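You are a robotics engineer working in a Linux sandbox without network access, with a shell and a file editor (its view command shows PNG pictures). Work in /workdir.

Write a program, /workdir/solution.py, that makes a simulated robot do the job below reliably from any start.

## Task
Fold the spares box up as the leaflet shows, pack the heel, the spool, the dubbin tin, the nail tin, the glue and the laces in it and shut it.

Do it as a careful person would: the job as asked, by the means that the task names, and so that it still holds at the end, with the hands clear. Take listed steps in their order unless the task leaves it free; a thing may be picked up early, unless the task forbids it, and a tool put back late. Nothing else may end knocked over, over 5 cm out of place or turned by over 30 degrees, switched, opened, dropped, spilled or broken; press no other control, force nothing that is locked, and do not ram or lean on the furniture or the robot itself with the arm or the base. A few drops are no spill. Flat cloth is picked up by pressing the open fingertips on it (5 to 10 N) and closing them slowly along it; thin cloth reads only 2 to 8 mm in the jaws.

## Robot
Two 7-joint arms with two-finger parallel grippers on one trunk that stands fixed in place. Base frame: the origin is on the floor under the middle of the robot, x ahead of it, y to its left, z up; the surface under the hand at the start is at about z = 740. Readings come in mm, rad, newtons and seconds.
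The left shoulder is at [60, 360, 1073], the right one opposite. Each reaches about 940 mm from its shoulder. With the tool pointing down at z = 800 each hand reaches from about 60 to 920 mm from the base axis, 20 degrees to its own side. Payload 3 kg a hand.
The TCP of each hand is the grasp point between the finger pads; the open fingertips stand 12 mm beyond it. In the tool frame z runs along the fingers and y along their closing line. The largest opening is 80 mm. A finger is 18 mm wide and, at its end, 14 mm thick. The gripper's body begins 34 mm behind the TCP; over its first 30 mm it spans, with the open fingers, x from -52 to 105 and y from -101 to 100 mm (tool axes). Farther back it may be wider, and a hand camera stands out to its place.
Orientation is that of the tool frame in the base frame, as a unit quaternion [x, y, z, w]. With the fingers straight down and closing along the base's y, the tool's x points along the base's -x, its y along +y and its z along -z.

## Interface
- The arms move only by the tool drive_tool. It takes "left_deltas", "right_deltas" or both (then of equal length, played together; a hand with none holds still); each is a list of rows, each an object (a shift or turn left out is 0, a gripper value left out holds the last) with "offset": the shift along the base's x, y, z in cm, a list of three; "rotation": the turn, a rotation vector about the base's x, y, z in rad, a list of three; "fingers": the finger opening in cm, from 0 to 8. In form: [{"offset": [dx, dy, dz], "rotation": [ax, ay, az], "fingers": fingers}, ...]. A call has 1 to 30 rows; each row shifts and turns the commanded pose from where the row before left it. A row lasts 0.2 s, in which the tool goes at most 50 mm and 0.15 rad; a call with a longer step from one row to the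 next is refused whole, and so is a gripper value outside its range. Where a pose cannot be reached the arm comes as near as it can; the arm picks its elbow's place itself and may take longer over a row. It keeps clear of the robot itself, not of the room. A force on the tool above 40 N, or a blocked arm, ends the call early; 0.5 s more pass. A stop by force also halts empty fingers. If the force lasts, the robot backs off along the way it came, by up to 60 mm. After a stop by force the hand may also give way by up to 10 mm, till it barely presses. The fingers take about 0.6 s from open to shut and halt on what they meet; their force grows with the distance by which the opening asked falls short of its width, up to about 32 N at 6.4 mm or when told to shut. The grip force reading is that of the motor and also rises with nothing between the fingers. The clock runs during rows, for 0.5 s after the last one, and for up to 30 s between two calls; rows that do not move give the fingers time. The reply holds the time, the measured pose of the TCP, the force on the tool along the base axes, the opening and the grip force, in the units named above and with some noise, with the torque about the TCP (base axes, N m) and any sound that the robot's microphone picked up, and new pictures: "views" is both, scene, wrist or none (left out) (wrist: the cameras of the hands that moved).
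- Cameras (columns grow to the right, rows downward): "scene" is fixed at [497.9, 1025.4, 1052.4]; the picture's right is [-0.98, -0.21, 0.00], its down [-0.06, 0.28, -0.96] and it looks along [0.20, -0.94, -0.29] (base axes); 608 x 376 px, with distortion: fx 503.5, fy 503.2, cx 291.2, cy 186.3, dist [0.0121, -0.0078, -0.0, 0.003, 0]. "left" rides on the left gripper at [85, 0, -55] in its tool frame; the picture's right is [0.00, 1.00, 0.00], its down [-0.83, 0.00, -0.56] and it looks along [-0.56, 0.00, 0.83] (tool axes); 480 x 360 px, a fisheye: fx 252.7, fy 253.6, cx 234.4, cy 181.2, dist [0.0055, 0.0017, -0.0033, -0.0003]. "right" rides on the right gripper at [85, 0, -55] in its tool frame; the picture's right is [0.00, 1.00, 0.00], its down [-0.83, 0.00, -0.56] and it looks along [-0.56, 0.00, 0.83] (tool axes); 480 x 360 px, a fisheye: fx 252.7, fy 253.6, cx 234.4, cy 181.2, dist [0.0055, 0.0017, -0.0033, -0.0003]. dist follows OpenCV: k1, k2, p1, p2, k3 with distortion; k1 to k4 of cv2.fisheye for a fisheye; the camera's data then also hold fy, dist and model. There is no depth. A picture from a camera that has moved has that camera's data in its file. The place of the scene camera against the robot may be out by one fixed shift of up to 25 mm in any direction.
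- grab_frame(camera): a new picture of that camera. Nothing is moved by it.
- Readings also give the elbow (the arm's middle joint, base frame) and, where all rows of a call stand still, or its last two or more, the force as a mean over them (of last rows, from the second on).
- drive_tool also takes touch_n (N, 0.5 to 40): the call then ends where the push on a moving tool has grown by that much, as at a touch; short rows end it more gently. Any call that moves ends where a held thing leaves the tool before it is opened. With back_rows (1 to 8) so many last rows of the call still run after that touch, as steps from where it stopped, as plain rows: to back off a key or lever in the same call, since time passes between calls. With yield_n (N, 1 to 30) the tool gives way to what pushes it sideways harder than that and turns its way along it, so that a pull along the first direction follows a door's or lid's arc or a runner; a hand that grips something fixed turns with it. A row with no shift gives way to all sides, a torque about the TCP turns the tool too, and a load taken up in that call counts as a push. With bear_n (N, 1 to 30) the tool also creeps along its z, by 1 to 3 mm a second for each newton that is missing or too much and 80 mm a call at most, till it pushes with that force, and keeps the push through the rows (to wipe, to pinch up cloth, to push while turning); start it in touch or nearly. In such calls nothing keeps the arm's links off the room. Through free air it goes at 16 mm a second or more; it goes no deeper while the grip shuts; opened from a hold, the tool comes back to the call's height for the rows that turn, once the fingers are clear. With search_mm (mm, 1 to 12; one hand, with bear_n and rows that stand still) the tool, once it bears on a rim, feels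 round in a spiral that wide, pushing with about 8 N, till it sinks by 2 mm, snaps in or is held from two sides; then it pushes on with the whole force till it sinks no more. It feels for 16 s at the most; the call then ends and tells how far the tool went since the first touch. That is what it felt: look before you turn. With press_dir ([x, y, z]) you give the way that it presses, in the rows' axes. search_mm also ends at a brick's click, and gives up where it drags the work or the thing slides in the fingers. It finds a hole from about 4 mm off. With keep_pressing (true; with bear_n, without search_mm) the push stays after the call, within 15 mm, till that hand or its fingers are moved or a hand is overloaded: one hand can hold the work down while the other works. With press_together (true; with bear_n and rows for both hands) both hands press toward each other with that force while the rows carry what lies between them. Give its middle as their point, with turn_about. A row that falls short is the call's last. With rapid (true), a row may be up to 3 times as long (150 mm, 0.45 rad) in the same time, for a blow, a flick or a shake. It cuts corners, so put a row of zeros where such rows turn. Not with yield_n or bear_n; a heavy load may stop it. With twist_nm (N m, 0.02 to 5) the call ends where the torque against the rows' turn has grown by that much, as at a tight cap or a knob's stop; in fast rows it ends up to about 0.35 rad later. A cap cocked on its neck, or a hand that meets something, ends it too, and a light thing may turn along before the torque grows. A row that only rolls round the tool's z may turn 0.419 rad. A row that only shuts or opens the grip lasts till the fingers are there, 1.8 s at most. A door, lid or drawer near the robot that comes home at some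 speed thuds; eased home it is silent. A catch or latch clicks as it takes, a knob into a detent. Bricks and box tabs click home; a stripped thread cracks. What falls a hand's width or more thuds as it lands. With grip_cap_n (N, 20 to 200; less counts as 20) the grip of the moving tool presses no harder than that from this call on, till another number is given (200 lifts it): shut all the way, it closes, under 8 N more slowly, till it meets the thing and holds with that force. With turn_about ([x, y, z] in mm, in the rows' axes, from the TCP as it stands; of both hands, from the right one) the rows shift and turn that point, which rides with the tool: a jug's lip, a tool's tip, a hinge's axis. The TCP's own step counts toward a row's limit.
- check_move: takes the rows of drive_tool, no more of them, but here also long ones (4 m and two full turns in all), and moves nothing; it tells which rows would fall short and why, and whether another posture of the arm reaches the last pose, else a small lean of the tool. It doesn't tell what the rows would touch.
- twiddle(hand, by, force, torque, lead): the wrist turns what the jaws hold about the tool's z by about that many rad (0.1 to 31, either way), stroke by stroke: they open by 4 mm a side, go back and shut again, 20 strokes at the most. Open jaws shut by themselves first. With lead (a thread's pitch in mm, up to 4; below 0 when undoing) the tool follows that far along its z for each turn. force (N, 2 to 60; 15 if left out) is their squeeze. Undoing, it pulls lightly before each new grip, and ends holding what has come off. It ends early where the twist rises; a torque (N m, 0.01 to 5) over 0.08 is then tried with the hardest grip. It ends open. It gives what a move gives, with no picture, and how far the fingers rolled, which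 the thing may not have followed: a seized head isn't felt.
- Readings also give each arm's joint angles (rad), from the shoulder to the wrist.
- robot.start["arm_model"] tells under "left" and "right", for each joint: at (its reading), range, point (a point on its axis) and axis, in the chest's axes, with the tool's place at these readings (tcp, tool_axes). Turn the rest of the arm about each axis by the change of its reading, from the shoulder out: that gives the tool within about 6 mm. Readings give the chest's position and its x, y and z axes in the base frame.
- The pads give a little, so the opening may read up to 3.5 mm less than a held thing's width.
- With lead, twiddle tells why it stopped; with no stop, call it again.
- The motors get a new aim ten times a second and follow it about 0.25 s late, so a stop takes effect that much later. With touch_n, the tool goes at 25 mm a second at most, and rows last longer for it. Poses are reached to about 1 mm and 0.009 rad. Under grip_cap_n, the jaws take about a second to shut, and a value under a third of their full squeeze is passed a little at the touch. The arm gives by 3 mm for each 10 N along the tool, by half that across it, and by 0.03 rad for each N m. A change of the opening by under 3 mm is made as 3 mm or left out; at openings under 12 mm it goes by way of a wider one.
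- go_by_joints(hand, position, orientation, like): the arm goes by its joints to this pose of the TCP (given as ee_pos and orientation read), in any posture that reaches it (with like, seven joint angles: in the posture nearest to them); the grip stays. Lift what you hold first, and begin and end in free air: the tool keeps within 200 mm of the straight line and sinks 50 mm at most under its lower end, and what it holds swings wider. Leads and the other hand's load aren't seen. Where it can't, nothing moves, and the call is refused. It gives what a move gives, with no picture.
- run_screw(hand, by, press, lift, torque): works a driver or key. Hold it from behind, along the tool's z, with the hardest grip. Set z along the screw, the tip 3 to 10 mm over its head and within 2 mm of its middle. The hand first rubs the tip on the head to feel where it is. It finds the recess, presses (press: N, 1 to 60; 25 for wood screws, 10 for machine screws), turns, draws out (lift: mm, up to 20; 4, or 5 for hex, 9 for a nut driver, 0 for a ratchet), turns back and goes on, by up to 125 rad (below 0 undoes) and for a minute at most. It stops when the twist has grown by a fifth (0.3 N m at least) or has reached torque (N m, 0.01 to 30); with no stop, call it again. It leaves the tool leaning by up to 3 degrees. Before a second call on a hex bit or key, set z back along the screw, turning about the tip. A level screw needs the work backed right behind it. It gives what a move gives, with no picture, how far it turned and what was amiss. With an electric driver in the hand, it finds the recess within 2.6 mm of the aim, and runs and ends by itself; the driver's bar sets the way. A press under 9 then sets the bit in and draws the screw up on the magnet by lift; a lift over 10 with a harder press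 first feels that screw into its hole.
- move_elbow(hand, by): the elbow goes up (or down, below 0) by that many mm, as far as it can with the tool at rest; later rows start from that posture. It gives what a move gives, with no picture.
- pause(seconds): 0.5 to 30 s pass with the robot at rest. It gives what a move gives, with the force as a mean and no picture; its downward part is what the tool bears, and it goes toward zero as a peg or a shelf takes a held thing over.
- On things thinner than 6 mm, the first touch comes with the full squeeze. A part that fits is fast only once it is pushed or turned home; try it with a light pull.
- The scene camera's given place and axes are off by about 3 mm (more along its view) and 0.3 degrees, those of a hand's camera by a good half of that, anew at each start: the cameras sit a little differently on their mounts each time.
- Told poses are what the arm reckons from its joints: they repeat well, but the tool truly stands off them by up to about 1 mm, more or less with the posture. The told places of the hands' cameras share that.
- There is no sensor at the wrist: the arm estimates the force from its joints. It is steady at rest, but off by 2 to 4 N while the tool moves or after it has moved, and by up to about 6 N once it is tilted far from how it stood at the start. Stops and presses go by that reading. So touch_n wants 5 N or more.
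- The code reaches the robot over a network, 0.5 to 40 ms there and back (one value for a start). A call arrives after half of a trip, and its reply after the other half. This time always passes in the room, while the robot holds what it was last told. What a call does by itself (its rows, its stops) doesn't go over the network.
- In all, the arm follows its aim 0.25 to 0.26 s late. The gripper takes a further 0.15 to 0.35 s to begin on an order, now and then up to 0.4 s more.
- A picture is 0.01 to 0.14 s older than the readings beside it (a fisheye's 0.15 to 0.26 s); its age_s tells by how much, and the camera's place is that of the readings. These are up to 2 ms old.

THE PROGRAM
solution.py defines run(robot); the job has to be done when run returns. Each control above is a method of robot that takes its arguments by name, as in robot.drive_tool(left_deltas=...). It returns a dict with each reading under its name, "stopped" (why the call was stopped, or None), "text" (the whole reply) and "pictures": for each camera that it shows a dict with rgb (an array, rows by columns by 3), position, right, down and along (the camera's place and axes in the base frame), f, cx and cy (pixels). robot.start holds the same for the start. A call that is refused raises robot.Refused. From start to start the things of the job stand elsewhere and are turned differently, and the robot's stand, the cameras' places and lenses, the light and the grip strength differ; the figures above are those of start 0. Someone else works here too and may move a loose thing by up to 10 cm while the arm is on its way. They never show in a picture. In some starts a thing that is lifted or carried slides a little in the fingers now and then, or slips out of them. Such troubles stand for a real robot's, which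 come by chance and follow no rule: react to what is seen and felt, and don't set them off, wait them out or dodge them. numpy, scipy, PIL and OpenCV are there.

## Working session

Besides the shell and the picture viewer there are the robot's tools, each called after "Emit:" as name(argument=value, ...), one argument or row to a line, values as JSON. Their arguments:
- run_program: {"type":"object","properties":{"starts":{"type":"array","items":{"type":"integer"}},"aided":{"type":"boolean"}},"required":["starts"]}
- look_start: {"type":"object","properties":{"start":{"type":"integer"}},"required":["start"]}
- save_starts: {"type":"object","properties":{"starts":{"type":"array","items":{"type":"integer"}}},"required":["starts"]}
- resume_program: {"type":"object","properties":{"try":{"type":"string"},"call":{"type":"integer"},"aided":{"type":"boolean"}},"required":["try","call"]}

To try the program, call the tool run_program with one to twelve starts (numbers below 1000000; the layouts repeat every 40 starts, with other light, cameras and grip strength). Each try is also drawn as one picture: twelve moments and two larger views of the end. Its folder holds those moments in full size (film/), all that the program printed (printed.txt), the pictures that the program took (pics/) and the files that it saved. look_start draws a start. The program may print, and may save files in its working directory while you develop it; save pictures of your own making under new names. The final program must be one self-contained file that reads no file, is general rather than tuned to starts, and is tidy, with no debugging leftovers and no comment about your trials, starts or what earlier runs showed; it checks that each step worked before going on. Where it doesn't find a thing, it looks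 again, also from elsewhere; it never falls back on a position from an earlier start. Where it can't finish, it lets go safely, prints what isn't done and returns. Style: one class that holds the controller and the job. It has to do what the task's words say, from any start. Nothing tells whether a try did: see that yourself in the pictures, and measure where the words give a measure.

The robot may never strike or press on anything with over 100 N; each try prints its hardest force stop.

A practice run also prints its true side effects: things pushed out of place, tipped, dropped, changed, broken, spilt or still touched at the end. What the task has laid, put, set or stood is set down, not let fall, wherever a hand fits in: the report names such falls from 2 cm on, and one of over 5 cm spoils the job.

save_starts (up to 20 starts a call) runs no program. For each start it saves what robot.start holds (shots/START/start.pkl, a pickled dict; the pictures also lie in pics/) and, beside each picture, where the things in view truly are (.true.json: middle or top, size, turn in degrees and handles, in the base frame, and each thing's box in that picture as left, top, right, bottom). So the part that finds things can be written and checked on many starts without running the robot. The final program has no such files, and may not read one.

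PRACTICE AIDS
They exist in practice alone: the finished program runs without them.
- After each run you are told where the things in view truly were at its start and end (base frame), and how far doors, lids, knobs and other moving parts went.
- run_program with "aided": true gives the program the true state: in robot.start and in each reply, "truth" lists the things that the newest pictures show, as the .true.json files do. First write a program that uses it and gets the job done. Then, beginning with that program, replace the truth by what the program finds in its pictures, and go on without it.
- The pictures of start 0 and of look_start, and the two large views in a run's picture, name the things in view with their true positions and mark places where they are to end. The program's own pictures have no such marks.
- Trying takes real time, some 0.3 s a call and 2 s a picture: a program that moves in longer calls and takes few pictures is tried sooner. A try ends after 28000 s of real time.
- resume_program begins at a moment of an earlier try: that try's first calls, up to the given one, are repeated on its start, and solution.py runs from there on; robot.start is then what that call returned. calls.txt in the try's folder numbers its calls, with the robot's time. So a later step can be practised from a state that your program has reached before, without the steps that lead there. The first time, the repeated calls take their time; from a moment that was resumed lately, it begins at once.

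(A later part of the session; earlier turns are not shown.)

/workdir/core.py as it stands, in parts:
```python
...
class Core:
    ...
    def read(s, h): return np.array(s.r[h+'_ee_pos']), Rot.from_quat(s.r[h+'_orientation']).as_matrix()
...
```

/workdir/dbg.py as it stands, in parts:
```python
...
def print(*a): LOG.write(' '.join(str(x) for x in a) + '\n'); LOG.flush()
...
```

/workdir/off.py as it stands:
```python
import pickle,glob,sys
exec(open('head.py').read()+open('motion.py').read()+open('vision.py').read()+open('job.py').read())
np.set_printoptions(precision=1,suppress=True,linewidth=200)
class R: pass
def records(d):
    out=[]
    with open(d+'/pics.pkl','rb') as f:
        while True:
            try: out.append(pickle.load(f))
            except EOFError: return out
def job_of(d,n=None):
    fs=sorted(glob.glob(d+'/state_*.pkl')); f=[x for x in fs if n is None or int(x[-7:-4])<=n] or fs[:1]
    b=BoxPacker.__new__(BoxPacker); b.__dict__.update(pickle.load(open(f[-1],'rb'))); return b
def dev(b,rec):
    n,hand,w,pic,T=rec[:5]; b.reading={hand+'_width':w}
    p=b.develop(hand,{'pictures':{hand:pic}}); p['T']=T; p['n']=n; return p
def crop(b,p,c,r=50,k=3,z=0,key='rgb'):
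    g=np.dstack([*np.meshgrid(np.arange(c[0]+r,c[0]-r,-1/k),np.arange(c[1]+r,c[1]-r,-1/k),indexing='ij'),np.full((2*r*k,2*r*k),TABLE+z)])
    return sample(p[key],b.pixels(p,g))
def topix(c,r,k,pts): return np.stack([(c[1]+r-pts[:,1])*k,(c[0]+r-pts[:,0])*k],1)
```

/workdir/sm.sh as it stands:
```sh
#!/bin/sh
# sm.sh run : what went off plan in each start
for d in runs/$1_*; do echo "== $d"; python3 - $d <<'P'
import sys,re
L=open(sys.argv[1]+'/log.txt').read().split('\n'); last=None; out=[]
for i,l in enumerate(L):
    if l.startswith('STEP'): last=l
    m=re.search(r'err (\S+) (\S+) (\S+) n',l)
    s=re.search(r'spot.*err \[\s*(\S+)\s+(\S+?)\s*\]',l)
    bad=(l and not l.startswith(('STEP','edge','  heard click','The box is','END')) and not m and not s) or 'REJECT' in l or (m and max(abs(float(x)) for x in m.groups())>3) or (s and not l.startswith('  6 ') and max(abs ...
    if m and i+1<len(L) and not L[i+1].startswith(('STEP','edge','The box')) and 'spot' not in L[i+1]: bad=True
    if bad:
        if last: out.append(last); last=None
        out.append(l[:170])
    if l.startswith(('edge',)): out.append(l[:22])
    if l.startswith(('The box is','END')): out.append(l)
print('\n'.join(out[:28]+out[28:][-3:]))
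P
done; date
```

Emit:
run_program(
  starts=[0,1,11,35,10,23,28,37,39,19],
  aided=true,
)

```text
start 0: the program ran to its end; ended at 661 s after 327 calls; force stops 0; side effects: none; picture: runs/062_start0/film.png
truly, at the start (base frame, mm): spares box middle [654.0, 224.0, 742.0], turned -6.0 degrees; heel middle [839.0, -29.0, 748.0], turned 179.0 degrees; spares box inside top [655.0, 226.0, 743.0], turned -6.0 degrees; spool middle [715.0, -176.0, 751.0], turned -136.0 degrees; dubbin tin middle [596.0, -39.0, 748.0], turned -50.0 degrees; nail tin middle [746.0, -87.0, 748.0], turned -70.0 degrees; glue middle [499.0, -44.0, 749.0], turned 115.0 degrees; laces middle [620.0, -133.0, 749.0], turned -130.0 degrees; spares box back wall middle [666.0, 337.0, 742.0], turned to -0.1 degrees (shut 90.0, open 0.0); spares box left back ear middle [528.0, 350.0, 742.0], turned to -0.0 degrees (shut 90.0, open 0.0); spares box left side middle [517.0, 238.0, 742.0], turned to -0.0 degrees (shut 90.0, open 0.0); spares box lid middle [677.0, 445.0, 742.0], turned to 0.1 degrees (shut 90.0, open 0.0); spares box left lid wing middle [550.0, 461.0, 742.0], turned to 0.0 degrees (shut 90.0, open 0.0); spares box right back ear middle [803.0, 322.0, 742.0], turned to -0.0 degrees (shut 90.0, open 0.0); spares box front wall middle [643.0, 112.0, 742.0], turned to 0.0 degrees (shut 90.0, open 0.0); spares box left front ear middle [506.0, 126.0, 742.0], turned to 0.0 degrees (shut 90.0, open 0.0)
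truly, at the end (base frame, mm): spares box middle [582.0, 1.0, 741.0], turned 0.0 degrees; heel middle [850.0, 37.0, 748.0], turned -178.0 degrees; spares box inside top [582.0, 3.0, 743.0], turned 0.0 degrees; spool middle [715.0, -176.0, 751.0], turned -136.0 degrees; dubbin tin middle [765.0, -131.0, 748.0], turned -49.0 degrees; nail tin middle [786.0, -196.0, 748.0], turned -63.0 degrees; glue middle [481.0, -194.0, 749.0], turned 90.0 degrees; laces middle [641.0, -188.0, 749.0], turned -90.0 degrees; spares box right side middle [694.0, 1.0, 768.0], turned to 89.0 degrees (shut 90.0, open 0.0); spares box lid flap middle [582.0, 241.0, 911.0], turned to 57.1 degrees (shut 90.0, open 0.0); spares box right front ear middle [664.0, -82.0, 769.0], turned to 89.6 degrees (shut 90.0, open 0.0); spares box right back ear middle [665.0, 82.0, 769.0], turned to 95.8 degrees (shut 90.0, open 0.0); spares box wall top middle [582.0, -82.0, 795.0], turned to 85.6 degrees (shut 90.0, open 0.0); spares box inner wall middle [582.0, -78.0, 769.0], turned to 93.6 degrees (shut 90.0, open 0.0); spares box front wall middle [582.0, -85.0, 768.0], turned to 89.5 degrees (shut 90.0, open 0.0); spares box right lid wing middle [687.0, 175.0, 849.0], turned to 95.4 degrees (shut 90.0, open 0.0)
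truly, parts that move: spares box back wall turns from 90 (shut) to 0 (open) degrees: -0.1 at the start, -0.8 to 18 on the way, 14.3 at the end; spares box left back ear turns from 90 (shut) to 0 (open) degrees: -0 at the start, -0 to 164.6 on the way, 94 at the end; spares box left side turns from 90 (shut) to 0 (open) degrees: -0 at the start, -0.8 to 91.5 on the way, 89 at the end; spares box lid turns from 90 (shut) to 0 (open) degrees: 0.1 at the start, -1.5 to 18.6 on the way, 5.7 at the end; spares box left lid wing turns from 90 (shut) to 0 (open) degrees: 0 at the start, 0 to 164.7 on the way, 95 at the end; spares box right back ear turns from 90 (shut) to 0 (open) degrees: -0 at the start, -0 to 166.4 on the way, 95.8 at the end; spares box front wall turns from 90 (shut) to 0 (open) degrees: 0 at the start, 0 to 90.5 on the way, 89.5 at the end; spares box left front ear turns from 90 (shut) to 0 (open) degrees: 0 at the start, -0.2 to 164.2 on the way, 89.6 at the end

start 1: the program ran to its end; ended at 876 s after 446 calls; force stops 0; side effects: none; picture: runs/062_start1/film.png
truly, at the start (base frame, mm): spares box middle [683.0, 195.0, 742.0], turned 14.0 degrees; heel middle [563.0, 18.0, 751.0], turned -103.0 degrees; spares box inside top [683.0, 196.0, 743.0], turned 14.0 degrees; spool middle [683.0, -112.0, 751.0], turned -13.0 degrees; dubbin tin middle [766.0, -86.0, 748.0], turned -44.0 degrees; nail tin middle [847.0, -55.0, 748.0], turned 109.0 degrees; glue middle [577.0, -75.0, 749.0], turned -48.0 degrees; laces middle [782.0, -217.0, 749.0], turned -153.0 degrees; spares box left side middle [549.0, 161.0, 742.0], turned to -0.0 degrees (shut 90.0, open 0.0); spares box left back ear middle [522.0, 270.0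, 742.0], turned to 0.0 degrees (shut 90.0, open 0.0); spares box left front ear middle [577.0, 52.0, 741.0], turned to -0.0 degrees (shut 90.0, open 0.0); spares box back wall middle [656.0, 304.0, 742.0], turned to -0.0 degrees (shut 90.0, open 0.0); spares box left lid wing middle [505.0, 381.0, 742.0], turned to -0.0 degrees (shut 90.0, open 0.0); spares box front wall middle [711.0, 85.0, 742.0], turned to -0.0 degrees (shut 90.0, open 0.0); spares box wall top middle [719.0, 56.0, 742.0], turned to -0.0 degrees (shut 90.0, open 0.0); spares box lid middle [629.0, 409.0, 742.0], turned to 0.0 degrees (shut 90.0, open 0.0)
truly, at the end (base frame, mm): spares box middle [632.0, 2.0, 741.0], turned 0.0 degrees; spares box wall top middle [632.0, -81.0, 795.0], turned to 84.5 degrees (shut 90.0, open 0.0); spares box front wall middle [632.0, -85.0, 768.0], turned to 89.5 degrees (shut 90.0, open 0.0); spares box inner wall middle [632.0, -77.0, 769.0], turned to 94.7 degrees (shut 90.0, open 0.0); spares box lid middle [632.0, 9.0, 792.0], turned to 94.2 degrees (shut 90.0, open 0.0); spares box left side middle [520.0, 2.0, 768.0], turned to 89.6 degrees (shut 90.0, open 0.0); spares box right side middle [743.0, 3.0, 768.0], turned to 89.6 degrees (shut 90.0, open 0.0); spares box back wall middle [631.0, 90.0, 768.0], turned to 87.7 degrees (shut 90.0, open 0.0); suede eraser middle [662.0, -532.0, 757.0], turned -90.0 degrees; cream jar middle [572.0, -547.0, 763.0], turned -90.0 degrees
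truly, parts that move: spares box left side turns from 90 (shut) to 0 (open) degrees: -0 at the start, -1.3 to 91.4 on the way, 89.6 at the end; spares box left back ear turns from 90 (shut) to 0 (open) degrees: 0 at the start, 0 to 164.4 on the way, 89.7 at the end; spares box left front ear turns from 90 (shut) to 0 (open) degrees: -0 at the start, -0 to 163.9 on the way, 89.6 at the end; spares box back wall turns from 90 (shut) to 0 (open) degrees: -0 at the start, -0.7 to 90.6 on the way, 87.7 at the end; spares box left lid wing turns from 90 (shut) to 0 (open) degrees: -0 at the start, -0 to 162 on the way, 93 at the end; spares box front wall turns from 90 (shut) to 0 (open) degrees: -0 at the start, -0 to 90.5 on the way, 89.5 at the end; spares box wall top turns from 90 (shut) to 0 (open) degrees: -0 at the start, -0 to 98.5 on the way, 84.5 at the end; spares box lid turns from 90 (shut) to 0 (open) degrees: 0 at the start, -1.5 to 94.2 on the way, 94.2 at the end

start 11: the program ran to its end; ended at 815 s after 411 calls; force stops 0; side effects: none; picture: runs/062_start11/film.png
truly, at the start (base frame, mm): spares box middle [550.0, 210.0, 741.0], turned 6.0 degrees; heel middle [811.0, -89.0, 748.0], turned -23.0 degrees; spares box inside top [550.0, 212.0, 743.0], turned 6.0 degrees; spool middle [622.0, -48.0, 751.0], turned 10.0 degrees; dubbin tin middle [458.0, 23.0, 751.0], turned 158.0 degrees; nail tin middle [711.0, -225.0, 748.0], turned 145.0 degrees; glue middle [576.0, -164.0, 749.0], turned 97.0 degrees; laces middle [480.0, -185.0, 749.0], turned 25.0 degrees; spares box left side middle [413.0, 195.0, 741.0], turned to 0.0 degrees (shut 90.0, open 0.0); spares box back wall middle [538.0, 323.0, 741.0], turned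 to 0.0 degrees (shut 90.0, open 0.0); spares box left back ear middle [401.0, 307.0, 741.0], turned to 0.0 degrees (shut 90.0, open 0.0); spares box front wall middle [563.0, 98.0, 741.0], turned to -0.0 degrees (shut 90.0, open 0.0); spares box left front ear middle [425.0, 84.0, 741.0], turned to 0.0 degrees (shut 90.0, open 0.0); spares box wall top middle [566.0, 68.0, 741.0], turned to 0.0 degrees (shut 90.0, open 0.0); spares box right side middle [688.0, 226.0, 742.0], turned to -0.0 degrees (shut 90.0, open 0.0); spares box lid middle [526.0, 430.0, 741.0], turned to 0.0 degrees (shut 90.0, open 0.0)
truly, at the end (base frame, mm): spares box wall top middle [557.0, -85.0, 795.0], turned to 85.6 degrees (shut 90.0, open 0.0); spares box front wall middle [557.0, -88.0, 768.0], turned to 89.5 degrees (shut 90.0, open 0.0); spares box inner wall middle [557.0, -81.0, 769.0], turned to 93.6 degrees (shut 90.0, open 0.0); spares box lid middle [559.0, 6.0, 791.0], turned to 94.5 degrees (shut 90.0, open 0.0); spares box right side middle [670.0, -3.0, 768.0], turned to 89.6 degrees (shut 90.0, open 0.0); spares box left side middle [447.0, 1.0, 768.0], turned to 89.6 degrees (shut 90.0, open 0.0); spares box back wall middle [560.0, 86.0, 768.0], turned to 87.8 degrees (shut 90.0, open 0.0); suede eraser middle [562.0, -482.0, 757.0], turned -90.0 degrees; cream jar middle [472.0, -497.0, 763.0], turned -90.0 degrees; leaflet middle [907.0, 269.0, 873.0], turned -90.0 degrees
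truly, parts that move: spares box left side turns from 90 (shut) to 0 (open) degrees: 0 at the start, -0.1 to 92 on the way, 89.6 at the end; spares box back wall turns from 90 (shut) to 0 (open) degrees: 0 at the start, -0.8 to 90.7 on the way, 87.8 at the end; spares box left back ear turns from 90 (shut) to 0 (open) degrees: 0 at the start, 0 to 166.2 on the way, 89.8 at the end; spares box front wall turns from 90 (shut) to 0 (open) degrees: -0 at the start, -0 to 90.5 on the way, 89.5 at the end; spares box left front ear turns from 90 (shut) to 0 (open) degrees: 0 at the start, -0.1 to 165.6 on the way, 89.6 at the end; spares box wall top turns from 90 (shut) to 0 (open) degrees: 0 at the start, -0.2 to 98.4 on the way, 85.6 at the end; spares box right side turns from 90 (shut) to 0 (open) degrees: -0 at the start, -0.1 to 92 on the way, 89.6 at the end; spares box lid turns from 90 (shut) to 0 (open) degrees: 0 at the start, -1.4 to 94.5 on the way, 94.5 at the end

start 35: the program ran to its end; ended at 915 s after 461 calls; force stops 0; side effects: none; picture: runs/062_start35/film.png
truly, at the start (base frame, mm): spares box middle [679.0, 185.0, 742.0], turned 39.0 degrees; heel middle [659.0, -79.0, 748.0], turned -49.0 degrees; spares box inside top [678.0, 186.0, 743.0], turned 39.0 degrees; spool middle [717.0, -294.0, 751.0], turned -154.0 degrees; dubbin tin middle [684.0, -164.0, 748.0], turned -52.0 degrees; nail tin middle [838.0, -142.0, 748.0], turned 103.0 degrees; glue middle [917.0, -197.0, 749.0], turned -66.0 degrees; laces middle [601.0, -206.0, 749.0], turned 51.0 degrees; spares box back wall middle [608.0, 273.0, 742.0], turned to -0.1 degrees (shut 90.0, open 0.0); spares box left side middle [572.0, 98.0, 742.0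], turned to -0.0 degrees (shut 90.0, open 0.0); spares box left back ear middle [501.0, 185.0, 742.0], turned to -0.0 degrees (shut 90.0, open 0.0); spares box front wall middle [750.0, 97.0, 742.0], turned to 0.0 degrees (shut 90.0, open 0.0); spares box right side middle [786.0, 272.0, 742.0], turned to -0.0 degrees (shut 90.0, open 0.0); spares box left front ear middle [643.0, 11.0, 742.0], turned to 0.0 degrees (shut 90.0, open 0.0); spares box wall top middle [769.0, 74.0, 742.0], turned to -0.0 degrees (shut 90.0, open 0.0); spares box lid middle [539.0, 357.0, 742.0], turned to 0.1 degrees (shut 90.0, open 0.0)
truly, at the end (base frame, mm): spares box wall top middle [630.0, -84.0, 795.0], turned to 85.1 degrees (shut 90.0, open 0.0); spares box front wall middle [630.0, -87.0, 768.0], turned to 89.5 degrees (shut 90.0, open 0.0); spares box inner wall middle [630.0, -80.0, 769.0], turned to 94.1 degrees (shut 90.0, open 0.0); spares box lid middle [629.0, 7.0, 792.0], turned to 94.2 degrees (shut 90.0, open 0.0); spares box left side middle [518.0, -1.0, 768.0], turned to 89.6 degrees (shut 90.0, open 0.0); spares box right side middle [741.0, 1.0, 768.0], turned to 89.6 degrees (shut 90.0, open 0.0); spares box back wall middle [629.0, 88.0, 768.0], turned to 87.8 degrees (shut 90.0, open 0.0); suede eraser middle [662.0, -582.0, 757.0], turned -90.0 degrees; cream jar middle [572.0, -597.0, 763.0], turned -90.0 degrees
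truly, parts that move: spares box back wall turns from 90 (shut) to 0 (open) degrees: -0.1 at the start, -0.6 to 90.6 on the way, 87.8 at the end; spares box left side turns from 90 (shut) to 0 (open) degrees: -0 at the start, -1.2 to 92 on the way, 89.6 at the end; spares box left back ear turns from 90 (shut) to 0 (open) degrees: -0 at the start, -0.3 to 163.8 on the way, 89.8 at the end; spares box front wall turns from 90 (shut) to 0 (open) degrees: 0 at the start, 0 to 90.5 on the way, 89.5 at the end; spares box right side turns from 90 (shut) to 0 (open) degrees: -0 at the start, -0.1 to 92 on the way, 89.6 at the end; spares box left front ear turns from 90 (shut) to 0 (open) degrees: 0 at the start, 0 to 163 on the way, 89.6 at the end; spares box wall top turns from 90 (shut) to 0 (open) degrees: -0 at the start, -0 to 97.5 on the way, 85.1 at the end; spares box lid turns from 90 (shut) to 0 (open) degrees: 0.1 at the start, -1.4 to 94.2 on the way, 94.2 at the end

start 10: the program ran to its end; ended at 158 s after 101 calls; force stops 0; side effects: none; picture: runs/062_start10/film.png
truly, at the start (base frame, mm): spares box middle [665.0, 183.0, 741.0], turned -12.0 degrees; heel middle [859.0, -88.0, 748.0], turned 102.0 degrees; spares box inside top [665.0, 184.0, 743.0], turned -12.0 degrees; spool middle [670.0, -173.0, 751.0], turned -138.0 degrees; dubbin tin middle [484.0, 56.0, 750.0], turned 47.0 degrees; nail tin middle [504.0, -50.0, 748.0], turned 55.0 degrees; glue middle [588.0, -130.0, 749.0], turned 91.0 degrees; laces middle [690.0, 10.0, 752.0], turned -142.0 degrees; spares box left back ear middle [552.0, 321.0, 741.0], turned to 0.0 degrees (shut 90.0, open 0.0); spares box back wall middle [687.0, 294.0, 741.0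], turned to -0.0 degrees (shut 90.0, open 0.0); spares box left side middle [529.0, 211.0, 741.0], turned to -0.0 degrees (shut 90.0, open 0.0); spares box left lid wing middle [585.0, 429.0, 741.0], turned to 0.0 degrees (shut 90.0, open 0.0); suede eraser middle [612.0, -432.0, 757.0], turned -90.0 degrees; cream jar middle [522.0, -447.0, 763.0], turned -90.0 degrees; spares box lid middle [709.0, 399.0, 741.0], turned to 0.0 degrees (shut 90.0, open 0.0); spares box left front ear middle [507.0, 100.0, 741.0], turned to -0.0 degrees (shut 90.0, open 0.0)
truly, at the end (base frame, mm): spares box middle [665.0, 183.0, 742.0], turned -12.0 degrees; heel middle [859.0, -88.0, 748.0], turned 102.0 degrees; spares box inside top [665.0, 184.0, 743.0], turned -12.0 degrees; spool middle [670.0, -173.0, 751.0], turned -138.0 degrees; dubbin tin middle [481.0, 58.0, 750.0], turned 47.0 degrees; nail tin middle [746.0, -191.0, 748.0], turned 55.0 degrees; glue middle [481.0, -195.0, 749.0], turned 90.0 degrees; laces middle [777.0, -131.0, 749.0], turned -90.0 degrees; spares box left front ear middle [507.0, 100.0, 741.0], turned to -0.0 degrees (shut 90.0, open 0.0); spares box inner wall middle [630.0, 14.0, 741.0], turned to 0.0 degrees (shut 90.0, open 0.0); spares box wall top middle [636.0, 43.0, 742.0], turned to -0.0 degrees (shut 90.0, open 0.0); spares box left lid wing middle [585.0, 429.0, 741.0], turned to -0.0 degrees (shut 90.0, open 0.0); spares box front wall middle [642.0, 72.0, 742.0], turned to -0.0 degrees (shut 90.0, open 0.0); spares box left side middle [529.0, 211.0, 742.0], turned to -0.0 degrees (shut 90.0, open 0.0); spares box left back ear middle [552.0, 321.0, 742.0], turned to 0.0 degrees (shut 90.0, open 0.0); spares box lid middle [709.0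, 399.0, 741.0], turned to 0.0 degrees (shut 90.0, open 0.0)
truly, parts that move: spares box left back ear turns from 90 (shut) to 0 (open) degrees: 0 at the start, 0 to 0 on the way, 0 at the end; spares box back wall turns from 90 (shut) to 0 (open) degrees: -0 at the start, -0 to -0 on the way, -0 at the end; spares box left side turns from 90 (shut) to 0 (open) degrees: -0 at the start, -0 to -0 on the way, -0 at the end; spares box left lid wing turns from 90 (shut) to 0 (open) degrees: 0 at the start, 0 to 0 on the way, -0 at the end; spares box lid turns from 90 (shut) to 0 (open) degrees: 0 at the start, 0 to 0 on the way, 0 at the end; spares box left front ear turns from 90 (shut) to 0 (open) degrees: -0 at the start, -0 to -0 on the way, -0 at the end; spares box front wall turns from 90 (shut) to 0 (open) degrees: -0 at the start, -0 to -0 on the way, -0 at the end; spares box inner wall turns from 90 (shut) to 0 (open) degrees: 0 at the start, 0 to 0 on the way, 0 at the end

start 23: the program ran to its end; ended at 799 s after 389 calls; force stops 3, the hardest at 55 N; side effects: none; picture: runs/062_start23/film.png
truly, at the start (base frame, mm): spares box middle [653.0, 227.0, 741.0], turned -13.0 degrees; heel middle [831.0, 53.0, 748.0], turned -44.0 degrees; spares box inside top [654.0, 228.0, 743.0], turned -13.0 degrees; spool middle [687.0, -47.0, 751.0], turned 152.0 degrees; dubbin tin middle [567.0, -162.0, 748.0], turned -65.0 degrees; nail tin middle [870.0, -120.0, 748.0], turned 149.0 degrees; glue middle [595.0, 29.0, 751.0], turned -162.0 degrees; laces middle [693.0, -106.0, 749.0], turned 175.0 degrees; spares box left side middle [519.0, 258.0, 741.0], turned to 0.0 degrees (shut 90.0, open 0.0); spares box left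 front ear middle [493.0, 148.0, 741.0], turned to -0.0 degrees (shut 90.0, open 0.0); spares box front wall middle [628.0, 116.0, 741.0], turned to -0.0 degrees (shut 90.0, open 0.0); spares box wall top middle [621.0, 87.0, 741.0], turned to -0.0 degrees (shut 90.0, open 0.0); spares box left back ear middle [544.0, 368.0, 741.0], turned to 0.0 degrees (shut 90.0, open 0.0); spares box inner wall middle [614.0, 59.0, 741.0], turned to -0.0 degrees (shut 90.0, open 0.0); spares box back wall middle [679.0, 337.0, 741.0], turned to -0.0 degrees (shut 90.0, open 0.0); suede eraser middle [612.0, -432.0, 757.0], turned -90.0 degrees
truly, at the end (base frame, mm): spares box middle [466.0, 35.0, 741.0], turned -48.0 degrees; heel middle [562.0, -199.0, 748.0], turned 0.0 degrees; spares box inside top [467.0, 36.0, 743.0], turned -48.0 degrees; spool middle [718.0, -200.0, 751.0], turned 150.0 degrees; dubbin tin middle [641.0, -196.0, 748.0], turned -68.0 degrees; nail tin middle [870.0, -120.0, 748.0], turned 149.0 degrees; glue middle [481.0, -194.0, 749.0], turned -91.0 degrees; laces middle [790.0, -190.0, 749.0], turned 90.0 degrees; spares box lid flap middle [651.0, 205.0, 899.0], turned to 58.3 degrees (shut 90.0, open 0.0); spares box left lid wing middle [529.0, 235.0, 842.0], turned to 94.9 degrees (shut 90.0, open 0.0); spares box right front ear middle [460.0, -83.0, 769.0], turned to 89.6 degrees (shut 90.0, open 0.0); spares box right side middle [542.0, -48.0, 768.0], turned to 88.7 degrees (shut 90.0, open 0.0); spares box lid middle [608.0, 165.0, 824.0], turned to 5.0 degrees (shut 90.0, open 0.0); suede eraser middle [612.0, -432.0, 757.0], turned -90.0 degrees; cream jar middle [522.0, -447.0, 763.0], turned -90.0 degrees; spares box wall top middle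 [404.0, -22.0, 795.0], turned to 79.4 degrees (shut 90.0, open 0.0)
truly, parts that move: spares box left side turns from 90 (shut) to 0 (open) degrees: 0 at the start, -0.7 to 92 on the way, 88.6 at the end; spares box left front ear turns from 90 (shut) to 0 (open) degrees: -0 at the start, -0.2 to 166.1 on the way, 89.6 at the end; spares box front wall turns from 90 (shut) to 0 (open) degrees: -0 at the start, -0 to 90.5 on the way, 89.6 at the end; spares box wall top turns from 90 (shut) to 0 (open) degrees: -0 at the start, -0 to 98 on the way, 79.4 at the end; spares box left back ear turns from 90 (shut) to 0 (open) degrees: 0 at the start, 0 to 164.5 on the way, 93.2 at the end; spares box inner wall turns from 90 (shut) to 0 (open) degrees: -0 at the start, -0 to 110.2 on the way, 99.7 at the end; spares box back wall turns from 90 (shut) to 0 (open) degrees: -0 at the start, -0.8 to 55 on the way, 35.1 at the end; spares box left lid wing turns from 90 (shut) to 0 (open) degrees: 0 at the start, 0 to 164.6 on the way, 94.9 at the end

start 28: the program ran to its end; ended at 802 s after 401 calls; force stops 0; side effects: none; picture: runs/062_start28/film.png
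truly, at the start (base frame, mm): spares box middle [589.0, 115.0, 741.0], turned -1.0 degrees; heel middle [573.0, -177.0, 748.0], turned 67.0 degrees; spares box inside top [589.0, 117.0, 743.0], turned -1.0 degrees; spool middle [461.0, -260.0, 751.0], turned 59.0 degrees; dubbin tin middle [564.0, -259.0, 748.0], turned -94.0 degrees; nail tin middle [549.0, -51.0, 751.0], turned -21.0 degrees; glue middle [664.0, -266.0, 749.0], turned -120.0 degrees; laces middle [457.0, -124.0, 749.0], turned -147.0 degrees; spares box right side middle [727.0, 112.0, 741.0], turned to -0.0 degrees (shut 90.0, open 0.0); spares box back wall middle [591.0, 228.0, 741.0], turned to 0.0 degrees (shut 90.0, open 0.0); spares box front wall middle [586.0, 2.0, 741.0], turned to -0.0 degrees (shut 90.0, open 0.0); spares box right back ear middle [729.0, 225.0, 741.0], turned to 0.0 degrees (shut 90.0, open 0.0); spares box wall top middle [586.0, -28.0, 741.0], turned to 0.0 degrees (shut 90.0, open 0.0); spares box right front ear middle [724.0, 0.0, 741.0], turned to -0.0 degrees (shut 90.0, open 0.0); spares box left side middle [451.0, 118.0, 741.0], turned to 0.0 degrees (shut 90.0, open 0.0); spares box inner wall middle [585.0, -57.0, 741.0], turned to 0.0 degrees (shut 90.0, open 0.0)
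truly, at the end (base frame, mm): spares box wall top middle [541.0, -87.0, 795.0], turned to 86.2 degrees (shut 90.0, open 0.0); spares box front wall middle [541.0, -90.0, 768.0], turned to 89.5 degrees (shut 90.0, open 0.0); spares box inner wall middle [541.0, -83.0, 769.0], turned to 93.1 degrees (shut 90.0, open 0.0); spares box lid middle [542.0, 4.0, 792.0], turned to 94.1 degrees (shut 90.0, open 0.0); spares box right side middle [654.0, -5.0, 768.0], turned to 89.6 degrees (shut 90.0, open 0.0); spares box left side middle [431.0, -2.0, 768.0], turned to 89.6 degrees (shut 90.0, open 0.0); spares box back wall middle [544.0, 84.0, 768.0], turned to 87.8 degrees (shut 90.0, open 0.0); suede eraser middle [562.0, -532.0, 757.0], turned -90.0 degrees; cream jar middle [472.0, -547.0, 763.0], turned -90.0 degrees; leaflet middle [909.0, 183.0, 873.0], turned -94.0 degrees
truly, parts that move: spares box right side turns from 90 (shut) to 0 (open) degrees: -0 at the start, -0.2 to 92 on the way, 89.6 at the end; spares box back wall turns from 90 (shut) to 0 (open) degrees: 0 at the start, -0.6 to 90.6 on the way, 87.8 at the end; spares box front wall turns from 90 (shut) to 0 (open) degrees: -0 at the start, -0 to 90.5 on the way, 89.5 at the end; spares box right back ear turns from 90 (shut) to 0 (open) degrees: 0 at the start, 0 to 166.2 on the way, 89.7 at the end; spares box wall top turns from 90 (shut) to 0 (open) degrees: 0 at the start, 0 to 98.4 on the way, 86.2 at the end; spares box right front ear turns from 90 (shut) to 0 (open) degrees: -0 at the start, -0.1 to 166.1 on the way, 89.6 at the end; spares box left side turns from 90 (shut) to 0 (open) degrees: 0 at the start, 0 to 92 on the way, 89.6 at the end; spares box inner wall turns from 90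 (shut) to 0 (open) degrees: 0 at the start, 0 to 110.8 on the way, 93.1 at the end

start 37: the program ran to its end; ended at 879 s after 448 calls; force stops 0; side effects: none; picture: runs/062_start37/film.png
truly, at the start (base frame, mm): spares box middle [570.0, 224.0, 742.0], turned 17.0 degrees; heel middle [639.0, 49.0, 751.0], turned 36.0 degrees; spares box inside top [569.0, 226.0, 743.0], turned 17.0 degrees; spool middle [563.0, 36.0, 754.0], turned 113.0 degrees; dubbin tin middle [759.0, -74.0, 748.0], turned 3.0 degrees; nail tin middle [886.0, -53.0, 748.0], turned 167.0 degrees; glue middle [700.0, -139.0, 749.0], turned -94.0 degrees; laces middle [545.0, -53.0, 749.0], turned 159.0 degrees; spares box right side middle [702.0, 265.0, 742.0], turned to -0.0 degrees (shut 90.0, open 0.0); spares box back wall middle [536.0, 333.0, 741.0], turned to 0.0 degrees (shut 90.0, open 0.0); spares box front wall middle [603.0, 116.0, 741.0], turned to -0.0 degrees (shut 90.0, open 0.0); spares box wall top middle [612.0, 88.0, 741.0], turned to -0.0 degrees (shut 90.0, open 0.0); spares box right back ear middle [668.0, 373.0, 741.0], turned to 0.0 degrees (shut 90.0, open 0.0); spares box right front ear middle [735.0, 158.0, 742.0], turned to -0.0 degrees (shut 90.0, open 0.0); spares box left side middle [438.0, 184.0, 741.0], turned to 0.0 degrees (shut 90.0, open 0.0); spares box inner wall middle [621.0, 60.0, 741.0], turned to 0.0 degrees (shut 90.0, open 0.0)
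truly, at the end (base frame, mm): spares box wall top middle [560.0, -81.0, 795.0], turned to 86.0 degrees (shut 90.0, open 0.0); spares box front wall middle [560.0, -85.0, 768.0], turned to 89.5 degrees (shut 90.0, open 0.0); spares box inner wall middle [560.0, -78.0, 769.0], turned to 93.2 degrees (shut 90.0, open 0.0); spares box lid middle [562.0, 9.0, 791.0], turned to 94.5 degrees (shut 90.0, open 0.0); spares box right side middle [673.0, 1.0, 768.0], turned to 89.6 degrees (shut 90.0, open 0.0); spares box left side middle [450.0, 4.0, 768.0], turned to 89.6 degrees (shut 90.0, open 0.0); suede eraser middle [562.0, -432.0, 757.0], turned -90.0 degrees; spares box back wall middle [563.0, 90.0, 768.0], turned to 87.8 degrees (shut 90.0, open 0.0); cream jar middle [472.0, -447.0, 763.0], turned -90.0 degrees; welt brush middle [472.0, -552.0, 759.0], turned -90.0 degrees; leaflet middle [950.0, 324.0, 873.0], turned -84.0 degrees
truly, parts that move: spares box right side turns from 90 (shut) to 0 (open) degrees: -0 at the start, -0.2 to 92 on the way, 89.6 at the end; spares box back wall turns from 90 (shut) to 0 (open) degrees: 0 at the start, -1.4 to 90.6 on the way, 87.8 at the end; spares box front wall turns from 90 (shut) to 0 (open) degrees: -0 at the start, -0 to 90.5 on the way, 89.5 at the end; spares box wall top turns from 90 (shut) to 0 (open) degrees: -0 at the start, -0 to 98.5 on the way, 86 at the end; spares box right back ear turns from 90 (shut) to 0 (open) degrees: 0 at the start, 0 to 165.3 on the way, 89.7 at the end; spares box right front ear turns from 90 (shut) to 0 (open) degrees: -0 at the start, -0 to 165.8 on the way, 89.6 at the end; spares box left side turns from 90 (shut) to 0 (open) degrees: 0 at the start, -0.1 to 91.5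 on the way, 89.6 at the end; spares box inner wall turns from 90 (shut) to 0 (open) degrees: 0 at the start, 0 to 110.2 on the way, 93.2 at the end

start 39: the program ran to its end; ended at 138 s after 89 calls; force stops 0; side effects: none; picture: runs/062_start39/film.png
truly, at the start (base frame, mm): spares box middle [605.0, 193.0, 741.0], turned 0.0 degrees; heel middle [717.0, -171.0, 748.0], turned 58.0 degrees; spares box inside top [605.0, 194.0, 743.0], turned 0.0 degrees; spool middle [716.0, -68.0, 751.0], turned -69.0 degrees; dubbin tin middle [438.0, 26.0, 748.0], turned 28.0 degrees; nail tin middle [527.0, -93.0, 748.0], turned 9.0 degrees; glue middle [525.0, 52.0, 752.0], turned -106.0 degrees; laces middle [459.0, -163.0, 749.0], turned 24.0 degrees; spares box right side middle [743.0, 193.0, 741.0], turned to 0.0 degrees (shut 90.0, open 0.0); spares box back wall middle [604.0, 306.0, 741.0], turned to -0.0 degrees (shut 90.0, open 0.0); spares box right back ear middle [742.0, 306.0, 741.0], turned to 0.0 degrees (shut 90.0, open 0.0); suede eraser middle [562.0, -432.0, 757.0], turned -90.0 degrees; spares box front wall middle [605.0, 79.0, 741.0], turned to -0.0 degrees (shut 90.0, open 0.0); spares box right front ear middle [743.0, 81.0, 741.0], turned to 0.0 degrees (shut 90.0, open 0.0); spares box wall top middle [606.0, 49.0, 741.0], turned to 0.0 degrees (shut 90.0, open 0.0); cream jar middle [472.0, -447.0, 763.0], turned -90.0 degrees
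truly, at the end (base frame, mm): spares box middle [605.0, 193.0, 742.0], turned 0.0 degrees; heel middle [717.0, -171.0, 748.0], turned 58.0 degrees; spares box inside top [605.0, 195.0, 743.0], turned 0.0 degrees; spool middle [791.0, -201.0, 751.0], turned -69.0 degrees; dubbin tin middle [777.0, -130.0, 748.0], turned 28.0 degrees; nail tin middle [638.0, -195.0, 748.0], turned 9.0 degrees; glue middle [528.0, 52.0, 752.0], turned -105.0 degrees; laces middle [459.0, -163.0, 749.0], turned 24.0 degrees; spares box inner wall middle [606.0, 20.0, 742.0], turned to 0.0 degrees (shut 90.0, open 0.0); spares box wall top middle [606.0, 50.0, 741.0], turned to 0.0 degrees (shut 90.0, open 0.0); spares box left front ear middle [467.0, 80.0, 742.0], turned to 0.0 degrees (shut 90.0, open 0.0); spares box front wall middle [605.0, 80.0, 742.0], turned to -0.0 degrees (shut 90.0, open 0.0); spares box lid middle [603.0, 414.0, 741.0], turned to -0.0 degrees (shut 90.0, open 0.0); spares box left side middle [467.0, 192.0, 742.0], turned to 0.0 degrees (shut 90.0, open 0.0); spares box lid flap middle [603.0, 518.0, 741.0], turned to 0.0 degrees (shut 90.0, open 0.0); spares box left lid wing middle [476.0, 417.0, 741.0], turned to 0.0 degrees (shut 90.0, open 0.0)
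truly, parts that move: spares box right side turns from 90 (shut) to 0 (open) degrees: 0 at the start, 0 to 0 on the way, 0 at the end; spares box back wall turns from 90 (shut) to 0 (open) degrees: -0 at the start, -0 to -0 on the way, -0 at the end; spares box right back ear turns from 90 (shut) to 0 (open) degrees: 0 at the start, 0 to 0 on the way, 0 at the end; spares box front wall turns from 90 (shut) to 0 (open) degrees: -0 at the start, -0.1 to -0 on the way, -0 at the end; spares box right front ear turns from 90 (shut) to 0 (open) degrees: 0 at the start, 0 to 0 on the way, 0 at the end; spares box wall top turns from 90 (shut) to 0 (open) degrees: 0 at the start, 0 to 0 on the way, 0 at the end; spares box left back ear turns from 90 (shut) to 0 (open) degrees: 0 at the start, 0 to 0 on the way, 0 at the end; spares box left side turns from 90 (shut) to 0 (open) degrees: 0 at the start, 0 to 0 on the way, 0 at the end

start 19: the program ran to its end; ended at 819 s after 404 calls; force stops 0; side effects: none; picture: runs/062_start19/film.png
truly, at the start (base frame, mm): spares box middle [543.0, 214.0, 741.0], turned 27.0 degrees; heel middle [710.0, -126.0, 748.0], turned 18.0 degrees; spares box inside top [543.0, 215.0, 743.0], turned 27.0 degrees; spool middle [746.0, -213.0, 751.0], turned 24.0 degrees; dubbin tin middle [587.0, -53.0, 748.0], turned -105.0 degrees; nail tin middle [412.0, -131.0, 748.0], turned 113.0 degrees; glue middle [845.0, -114.0, 749.0], turned -99.0 degrees; laces middle [526.0, -195.0, 749.0], turned 128.0 degrees; spares box back wall middle [492.0, 315.0, 741.0], turned to -0.0 degrees (shut 90.0, open 0.0); spares box right side middle [667.0, 276.0, 741.0], turned to 0.0 degrees (shut 90.0, open 0.0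); spares box right back ear middle [616.0, 377.0, 741.0], turned to 0.0 degrees (shut 90.0, open 0.0); spares box front wall middle [595.0, 113.0, 741.0], turned to -0.0 degrees (shut 90.0, open 0.0); suede eraser middle [512.0, -532.0, 757.0], turned -90.0 degrees; spares box right front ear middle [717.0, 176.0, 741.0], turned to -0.0 degrees (shut 90.0, open 0.0); spares box left side middle [420.0, 151.0, 741.0], turned to 0.0 degrees (shut 90.0, open 0.0); spares box wall top middle [608.0, 86.0, 741.0], turned to -0.0 degrees (shut 90.0, open 0.0)
truly, at the end (base frame, mm): spares box wall top middle [519.0, -85.0, 795.0], turned to 86.2 degrees (shut 90.0, open 0.0); spares box front wall middle [519.0, -88.0, 768.0], turned to 89.5 degrees (shut 90.0, open 0.0); spares box inner wall middle [519.0, -81.0, 769.0], turned to 93.0 degrees (shut 90.0, open 0.0); spares box lid middle [519.0, 6.0, 792.0], turned to 94.2 degrees (shut 90.0, open 0.0); spares box left side middle [407.0, -1.0, 768.0], turned to 89.6 degrees (shut 90.0, open 0.0); spares box right side middle [631.0, -1.0, 768.0], turned to 89.6 degrees (shut 90.0, open 0.0); spares box back wall middle [519.0, 86.0, 768.0], turned to 87.8 degrees (shut 90.0, open 0.0); suede eraser middle [512.0, -532.0, 757.0], turned -90.0 degrees; cream jar middle [422.0, -547.0, 763.0], turned -90.0 degrees; leaflet middle [900.0, 195.0, 873.0], turned -82.0 degrees
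truly, parts that move: spares box back wall turns from 90 (shut) to 0 (open) degrees: -0 at the start, -0.6 to 90.6 on the way, 87.8 at the end; spares box right side turns from 90 (shut) to 0 (open) degrees: 0 at the start, -0.2 to 92 on the way, 89.6 at the end; spares box right back ear turns from 90 (shut) to 0 (open) degrees: 0 at the start, -0.1 to 165.7 on the way, 89.7 at the end; spares box front wall turns from 90 (shut) to 0 (open) degrees: -0 at the start, -0 to 90.5 on the way, 89.5 at the end; spares box right front ear turns from 90 (shut) to 0 (open) degrees: -0 at the start, -0 to 165.5 on the way, 89.6 at the end; spares box left side turns from 90 (shut) to 0 (open) degrees: 0 at the start, -0.1 to 91.4 on the way, 89.6 at the end; spares box wall top turns from 90 (shut) to 0 (open) degrees: -0 at the start, -0 to 98.5 on the way, 86.2 at the end; spares box left back ear turns from 90 (shut) to 0 (open) degrees: 0 at the start, 0 to 165.8 on the way, 89.7 at the end
```

```bash
cd /workdir && ./sm.sh 062 | grep -v "squeeze_front stopped in row . (right hand): the held\|STEP lock" | cut -c1-135
```

```text
== runs/062_start0
edge 446.0 leaflet 842
STEP slide the blank 61
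75 114s box 598 110 0.2 err -1.3 -0.6 0.2 n231 m0.25 
STEP slide the blank 89
104 164s box 560 109 0.1 err -0.7 -0.9 0.1 n232 m0.24 NFE=15 NBE=13
  STOP call 219 roll_front stopped in row 9 (right hand): the held thing left the tool; the commanded pose is now the measured one
STEP raise the back wall 299
  withdraw 316 RuntimeError('a finger landed on something beside the heel')
  321 spot heel 0.14 [844.6  36.8] err [-5.4 -0.2] 2
  withdraw 323 RuntimeError('the heel is out of reach')
  withdraw 325 RuntimeError('the heel is out of reach')
Stopped: the heel is out of reach. Not done: pack the heel, pack the glue, pack the laces, pack the dubbin tin, pack the nail tin, pack
  withdraw 327 RuntimeError('the heel is out of reach')
END 661s cpu 9s
== runs/062_start1
edge 498.0 leaflet 953
STEP slide the blank 74
87 137s box 650 44 -0.2 err 0.9 0.0 -0.2 n232 m0.24 
STEP slide the blank 101
115 189s box 560 113 0.8 err 0.9 0.0 -0.2 n231 m0.24 NFE=17 NBE=14
  MISS call 258 right 14 every row is in reach
  MISS call 260 right 15 every row is in reach
While trying to lock the front wall: the right hand fell short of its pose
  withdraw 261 RuntimeError('the right hand fell short of its pose')
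The box is folded, packed and shut.
END 876s cpu 10s
== runs/062_start10
edge 448.0 leaflet 910
  STOP call 13 park stopped in row 4 (right hand): the held thing left the tool; the commanded pose is now the measured one
  withdraw 13 RuntimeError('the glue slipped out')
  withdraw 63 RuntimeError('there is no room to put the dubbin tin aside')
  withdraw 74 RuntimeError('there is no room to put the dubbin tin aside')
  withdraw 85 RuntimeError('there is no room to put the dubbin tin aside')
Stopped: there is no room to put the dubbin tin aside. Not done: fold the box, pack the heel, pack the glue, pack the laces, pack the d
  withdraw 96 RuntimeError('there is no room to put the dubbin tin aside')
END 158s cpu 4s
== runs/062_start11
edge 400.0 leaflet 818
STEP slide the blank 49
62 95s box 561 110 -0.1 err 1.5 -0.3 -0.1 n230 m0.17 
  MISS call 215 right 14 every row is in reach
While trying to lock the front wall: the right hand fell short of its pose
  withdraw 216 RuntimeError('the right hand fell short of its pose')
  MISS call 218 right 15 every row is in reach
The box is folded, packed and shut.
END 815s cpu 10s
== runs/062_start19
edge 350.0 leaflet 779
  STOP call 13 park stopped in row 5 (right hand): the held thing left the tool; the commanded pose is now the measured one
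  withdraw 13 RuntimeError('the laces slipped out')
STEP slide the blank 47
61 92s box 526 109 0.3 err 0.2 -0.5 0.3 n230 m0.22 
The box is folded, packed and shut.
END 819s cpu 10s
== runs/062_start23
edge 448.0 leaflet 890
  withdraw 24 RuntimeError('the laces was not between the fingers')
STEP slide the blank 71
85 137s box 600 110 0.1 err 0.0 -0.2 0.1 n231 m0.19 
STEP slide the blank 100
115 188s box 560 110 0.1 err -0.2 0.4 0.1 n232 m0.20 NFE=16 NBE=14
  MISS call 243 right 21 every row is in reach
While trying to lock the front wall: the right hand fell short of its pose
  withdraw 244 RuntimeError('the right hand fell short of its pose')
  MISS call 246 right 21 every row is in reach
STEP raise the back wall 315
  withdraw 348 RuntimeError('the heel landed on something')
  STOP call 360 pack stopped in row 23 (right hand): the force on the tool passed its limit at 40 N (the readings are from after the st
  withdraw 360 RuntimeError('stopped in row 23 (right hand): the force on the tool passed its limit at 40 N (the readings are
  STOP call 372 pack stopped in row 21 (right hand): the force on the tool passed its limit at 55 N (the readings are from after the st
  withdraw 372 RuntimeError('stopped in row 21 (right hand): the force on the tool passed its limit at 55 N (the readings are
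  STOP call 384 pack stopped in row 23 (right hand): the force on the tool passed its limit at 40 N (the readings are from after the st
Stopped: stopped in row 23 (right hand): the force on the tool passed its limit at 40 N (the readings are from after the stop); the com
  withdraw 384 RuntimeError('stopped in row 23 (right hand): the force on the tool passed its limit at 40 N (the readings are
END 799s cpu 9s
== runs/062_start28
edge 400.0 leaflet 803
STEP slide the blank 48
62 94s box 560 109 -0.1 err 0.6 -0.2 -0.1 n230 m0.19 
STEP raise the back wall 275
  MISS call 285 left 5 every row is in reach
  STOP call 347 pack stopped in row 9 (right hand): the held thing left the tool; the commanded pose is now the measured one
  withdraw 347 RuntimeError('the nail tin slipped out')
The box is folded, packed and shut.
END 802s cpu 10s
== runs/062_start35
edge 498.0 leaflet 886
STEP slide the blank 61
76 120s box 651 43 0.3 err 0.4 -0.6 0.3 n231 m0.29 
STEP slide the blank 90
104 172s box 559 108 0.2 err 0.5 -0.8 0.2 n233 m0.23 NFE=16 NBE=13
  STOP call 220 roll_front stopped in row 9 (right hand): the held thing left the tool; the commanded pose is now the measured one
  MISS call 241 right 14 every row is in reach
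  MISS call 243 right 14 every row is in reach
STEP raise the back wall 312
  withdraw 357 RuntimeError('the glue landed on something')
The box is folded, packed and shut.
END 914s cpu 11s
== runs/062_start37
edge 398.0 leaflet 835
STEP slide the blank 61
75 115s box 558 111 0.1 err -1.0 0.6 0.1 n230 m0.20 
STEP raise the back wall 302
  withdraw 343 RuntimeError('the glue was not between the fingers')
The box is folded, packed and shut.
END 879s cpu 10s
== runs/062_start39
edge 398.0 leaflet 848
  withdraw 51 RuntimeError('there is no room to put the glue aside')
  withdraw 62 RuntimeError('there is no room to put the glue aside')
  withdraw 73 RuntimeError('there is no room to put the glue aside')
Stopped: there is no room to put the glue aside. Not done: fold the box, pack the heel, pack the glue, pack the laces, pack the dubbin 
  withdraw 84 RuntimeError('there is no room to put the glue aside')
END 138s cpu 4s
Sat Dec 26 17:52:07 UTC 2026
```

```bash
cd /workdir && tail -n +1 runs/062_start23/log.txt | awk '$1>=325 || /withdraw 3/' | tail -16 | cut -c1-110; awk '$1>=338 && $1<=352' runs/062_start23/trace.txt | cut -c1-130; echo; awk '$1>=352 && $1<=360' runs/062_start35/trace.txt | cut -c1-160; echo;  awk '$1>=228 && $1<=247' runs/062_start23/trace.txt | cut -c1-130; python3 - <<'E'
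exec(open('/workdir/off.py').read())
for r in records('runs/062_start23')[-12:]:
    t=r[4]['spares box']; print(r[0],r[5],t['n'],t['centre'],t['yaw'])
E
```

```text
STEP raise the back wall 315
328 666s box 583 2 -0.3 err -0.2 0.9 -0.3 n179 m0.34 FW=90(90) WT=80(79) IW=99(100) BW=33 L=15(6) Fl=56(59) NW
  330 spot heel 0.05 [830.2  53. ] err [-0.8  0. ] -1
  342 spot heel 0.09 [ 559.5 -196.5] err [ 0.5 -0.5] 1
  withdraw 348 RuntimeError('the heel landed on something')
  355 spot heel 0.05 [ 560.8 -197.1] err [0.8 0.9] -2
  STOP call 360 pack stopped in row 23 (right hand): the force on the tool passed its limit at 40 N (the readi
  withdraw 360 RuntimeError('stopped in row 23 (right hand): the force on the tool passed its limit at 40 N (t
  367 spot heel 0.08 [ 558.8 -199.2] err [-0.2 -1.2] 4
  STOP call 372 pack stopped in row 21 (right hand): the force on the tool passed its limit at 55 N (the readi
  withdraw 372 RuntimeError('stopped in row 21 (right hand): the force on the tool passed its limit at 55 N (t
  379 spot heel 0.06 [ 559.8 -199.5] err [-1.2  0.5] -2
  STOP call 384 pack stopped in row 23 (right hand): the force on the tool passed its limit at 40 N (the readi
Stopped: stopped in row 23 (right hand): the force on the tool passed its limit at 40 N (the readings are from
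  withdraw 384 RuntimeError('stopped in row 23 (right hand): the force on the tool passed its limit at 40 N (t
END 799s cpu 9s
338 685 set_down:800 r [ -22.6 -197.7   19.9] F[-1. -1.  1.] w59.8  
339 686 set_down:801 r [ -23.4 -198.1  119.2] F[-1. -0.  0.] w59.8  
340 688 photograph:561 r [ -24.4 -198.3  130. ] F[-0. -1. -0.] w79.9  
341 690 untwist:0 right 
343 693 pick:775 r [ -22.1 -197.9   73.4] F[-1.  1.  0.] w66.0  
344 696 pick:776 r [ -22.  -197.7   20.2] F[-1. -1.  0.] w66.0  
345 698 pick:779 r [ -21.5 -197.8   19.9] F[-1.  1.  2.] w47.7  
346 699 pick:783 r [ -22.7 -198.7   49.1] F[-1. -0. -2.] w47.7  
347 704 pack:883 r [ 0.6 42.7 49.2] F[-1. -2.  5.] w48.2  
348 705 set_down:794 r [ 0.6 43.  49.4] F[ 2. -2.  1.] w48.2 stopped in row 3 (right hand): the force on the tool changed 
349 709 withdraw:430 r [ -21.9 -198.9   48.6] F[-2.  1. -0.] w48.2  
350 711 withdraw:431 r [ -21.8 -199.    20.7] F[-1. -1.  1.] w48.2 stopped in row 8 (right hand): the force on the tool changed 
351 713 withdraw:444 r [ -21.8 -199.    20.7] F[-1. -1.  0.] w58.3  
352 714 withdraw:445 r [ -21.8 -198.8   80.8] F[-1. -0. -0.] w58.3  

352 715 pick:775 r [ 181.6 -298.2   76.1] F[-1. -3. -1.] w75.8  
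353 718 pick:776 r [ 180.6 -298.6   20.9] F[ 2. -1. -2.] w75.8  
354 720 pick:779 r [ 180.7 -298.5   20.9] F[ 2. -1. -2.] w58.5  
355 720 pick:783 r [ 180.2 -298.5   50.1] F[ 0. -3. -3.] w58.5  
356 725 pack:883 r [-62.9  41.4  47.6] F[ 1. -3. -0.] w58.5  
357 727 set_down:794 r [-62.1  40.9  38.6] F[-1. -1. -2.] w58.5 stopped in row 4 (right hand): the force on the tool changed 
358 731 withdraw:430 r [ 180.5 -298.8   50.7] F[-1. -0. -2.] w58.5  
359 734 withdraw:431 r [ 180.6 -299.    20.8] F[-0. -1. -1.] w58.5 stopped in row 8 (right hand): the force on the tool changed 
360 735 withdraw:444 r [ 180.6 -299.    20.9] F[-0. -1. -2.] w68.5  

228 446 roll_front:1069 r [  1.2 -62.9  60.8] F[-1. -2.  5.] w52.8  
229 448 roll_front:1070 r [  2.4 -70.6  48.3] F[ 0. -3. 14.] w29.5  
230 450 squeeze_front:1078 r [  3.  -74.3  49.8] F[-1.  2.  2.] w22.7 stopped in row 7 (right hand): the held thing left the tool;
231 451 squeeze_front:1078 r [  3.2 -75.9  49.7] F[1. 1. 0.] w16.1 stopped in row 2 (right hand): the held thing left the tool; 
232 454 squeeze_front:1078 r [  3.2 -76.6  49. ] F[ 0.  1. 25.] w15.8  
233 456 squeeze_front:1078 r [  3.  -77.4  48.4] F[ 2.  8. 21.] w15.4  
234 457 squeeze_front:1079 r [  3.1 -78.1  48. ] F[ 2.  7. 20.] w15.0  
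235 458 squeeze_front:1081 r [  3.3 -79.2  47.8] F[ 2.  4. 20.] w14.7  
236 461 squeeze_front:1081 r [  3.2 -76.8  47. ] F[-2. -3. 23.] w17.2  
237 463 squeeze_front:1081 r [  3.3 -78.   47.3] F[ 3.  1. 22.] w14.1  
238 465 squeeze_front:1081 r [  3.3 -80.7  47.2] F[ 1.  4. 20.] w11.0  
239 468 squeeze_front:1081 r [  3.2 -78.5  46.2] F[ 2. -1. 22.] w12.1  
240 470 squeeze_front:1081 r [  3.2 -80.1  45.8] F[ 0. -0. 22.] w9.0  
241 471 squeeze_front:1084 r [  3.2 -80.2  45.8] F[ 2.  3. 22.] w9.0  
242 473 squeeze_front:1085 r [  3.  -80.3  44.5] F[-5. -3. 38.] w9.2  click, click
243 476 lock_front:1094 r [  3.2 -80.2  44.5] F[-0. -1. -1.] w22.2  
245 477 withdraw:444 r [  2.9 -80.3  44.7] F[-0. -1. -1.] w32.3  
246 479 withdraw:445 r [ -1.2 -84.7  83.6] F[-0.  1. -2.] w32.3  
285 locate 285 [563.0, -1.0, 741.0] 0.0
300 locate 300 [564.0, -3.0, 741.0] 0.0
301 locate 301 [564.0, -3.0, 741.0] 0.0
314 locate 314 [564.0, -4.0, 741.0] 0.0
315 locate 315 [564.0, -4.0, 741.0] 0.0
327 locate 327 [583.0, 1.0, 741.0] 0.0
328 locate 328 [583.0, 1.0, 741.0] 0.0
330 pick 330 [583.0, 1.0, 741.0] 0.0
342 pick 342 [492.0, -29.0, 741.0] -35.0
355 pick 355 [456.0, 22.0, 741.0] -46.0
367 pick 367 [459.0, 25.0, 741.0] -46.0
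379 pick 379 [462.0, 31.0, 741.0] -47.0
```

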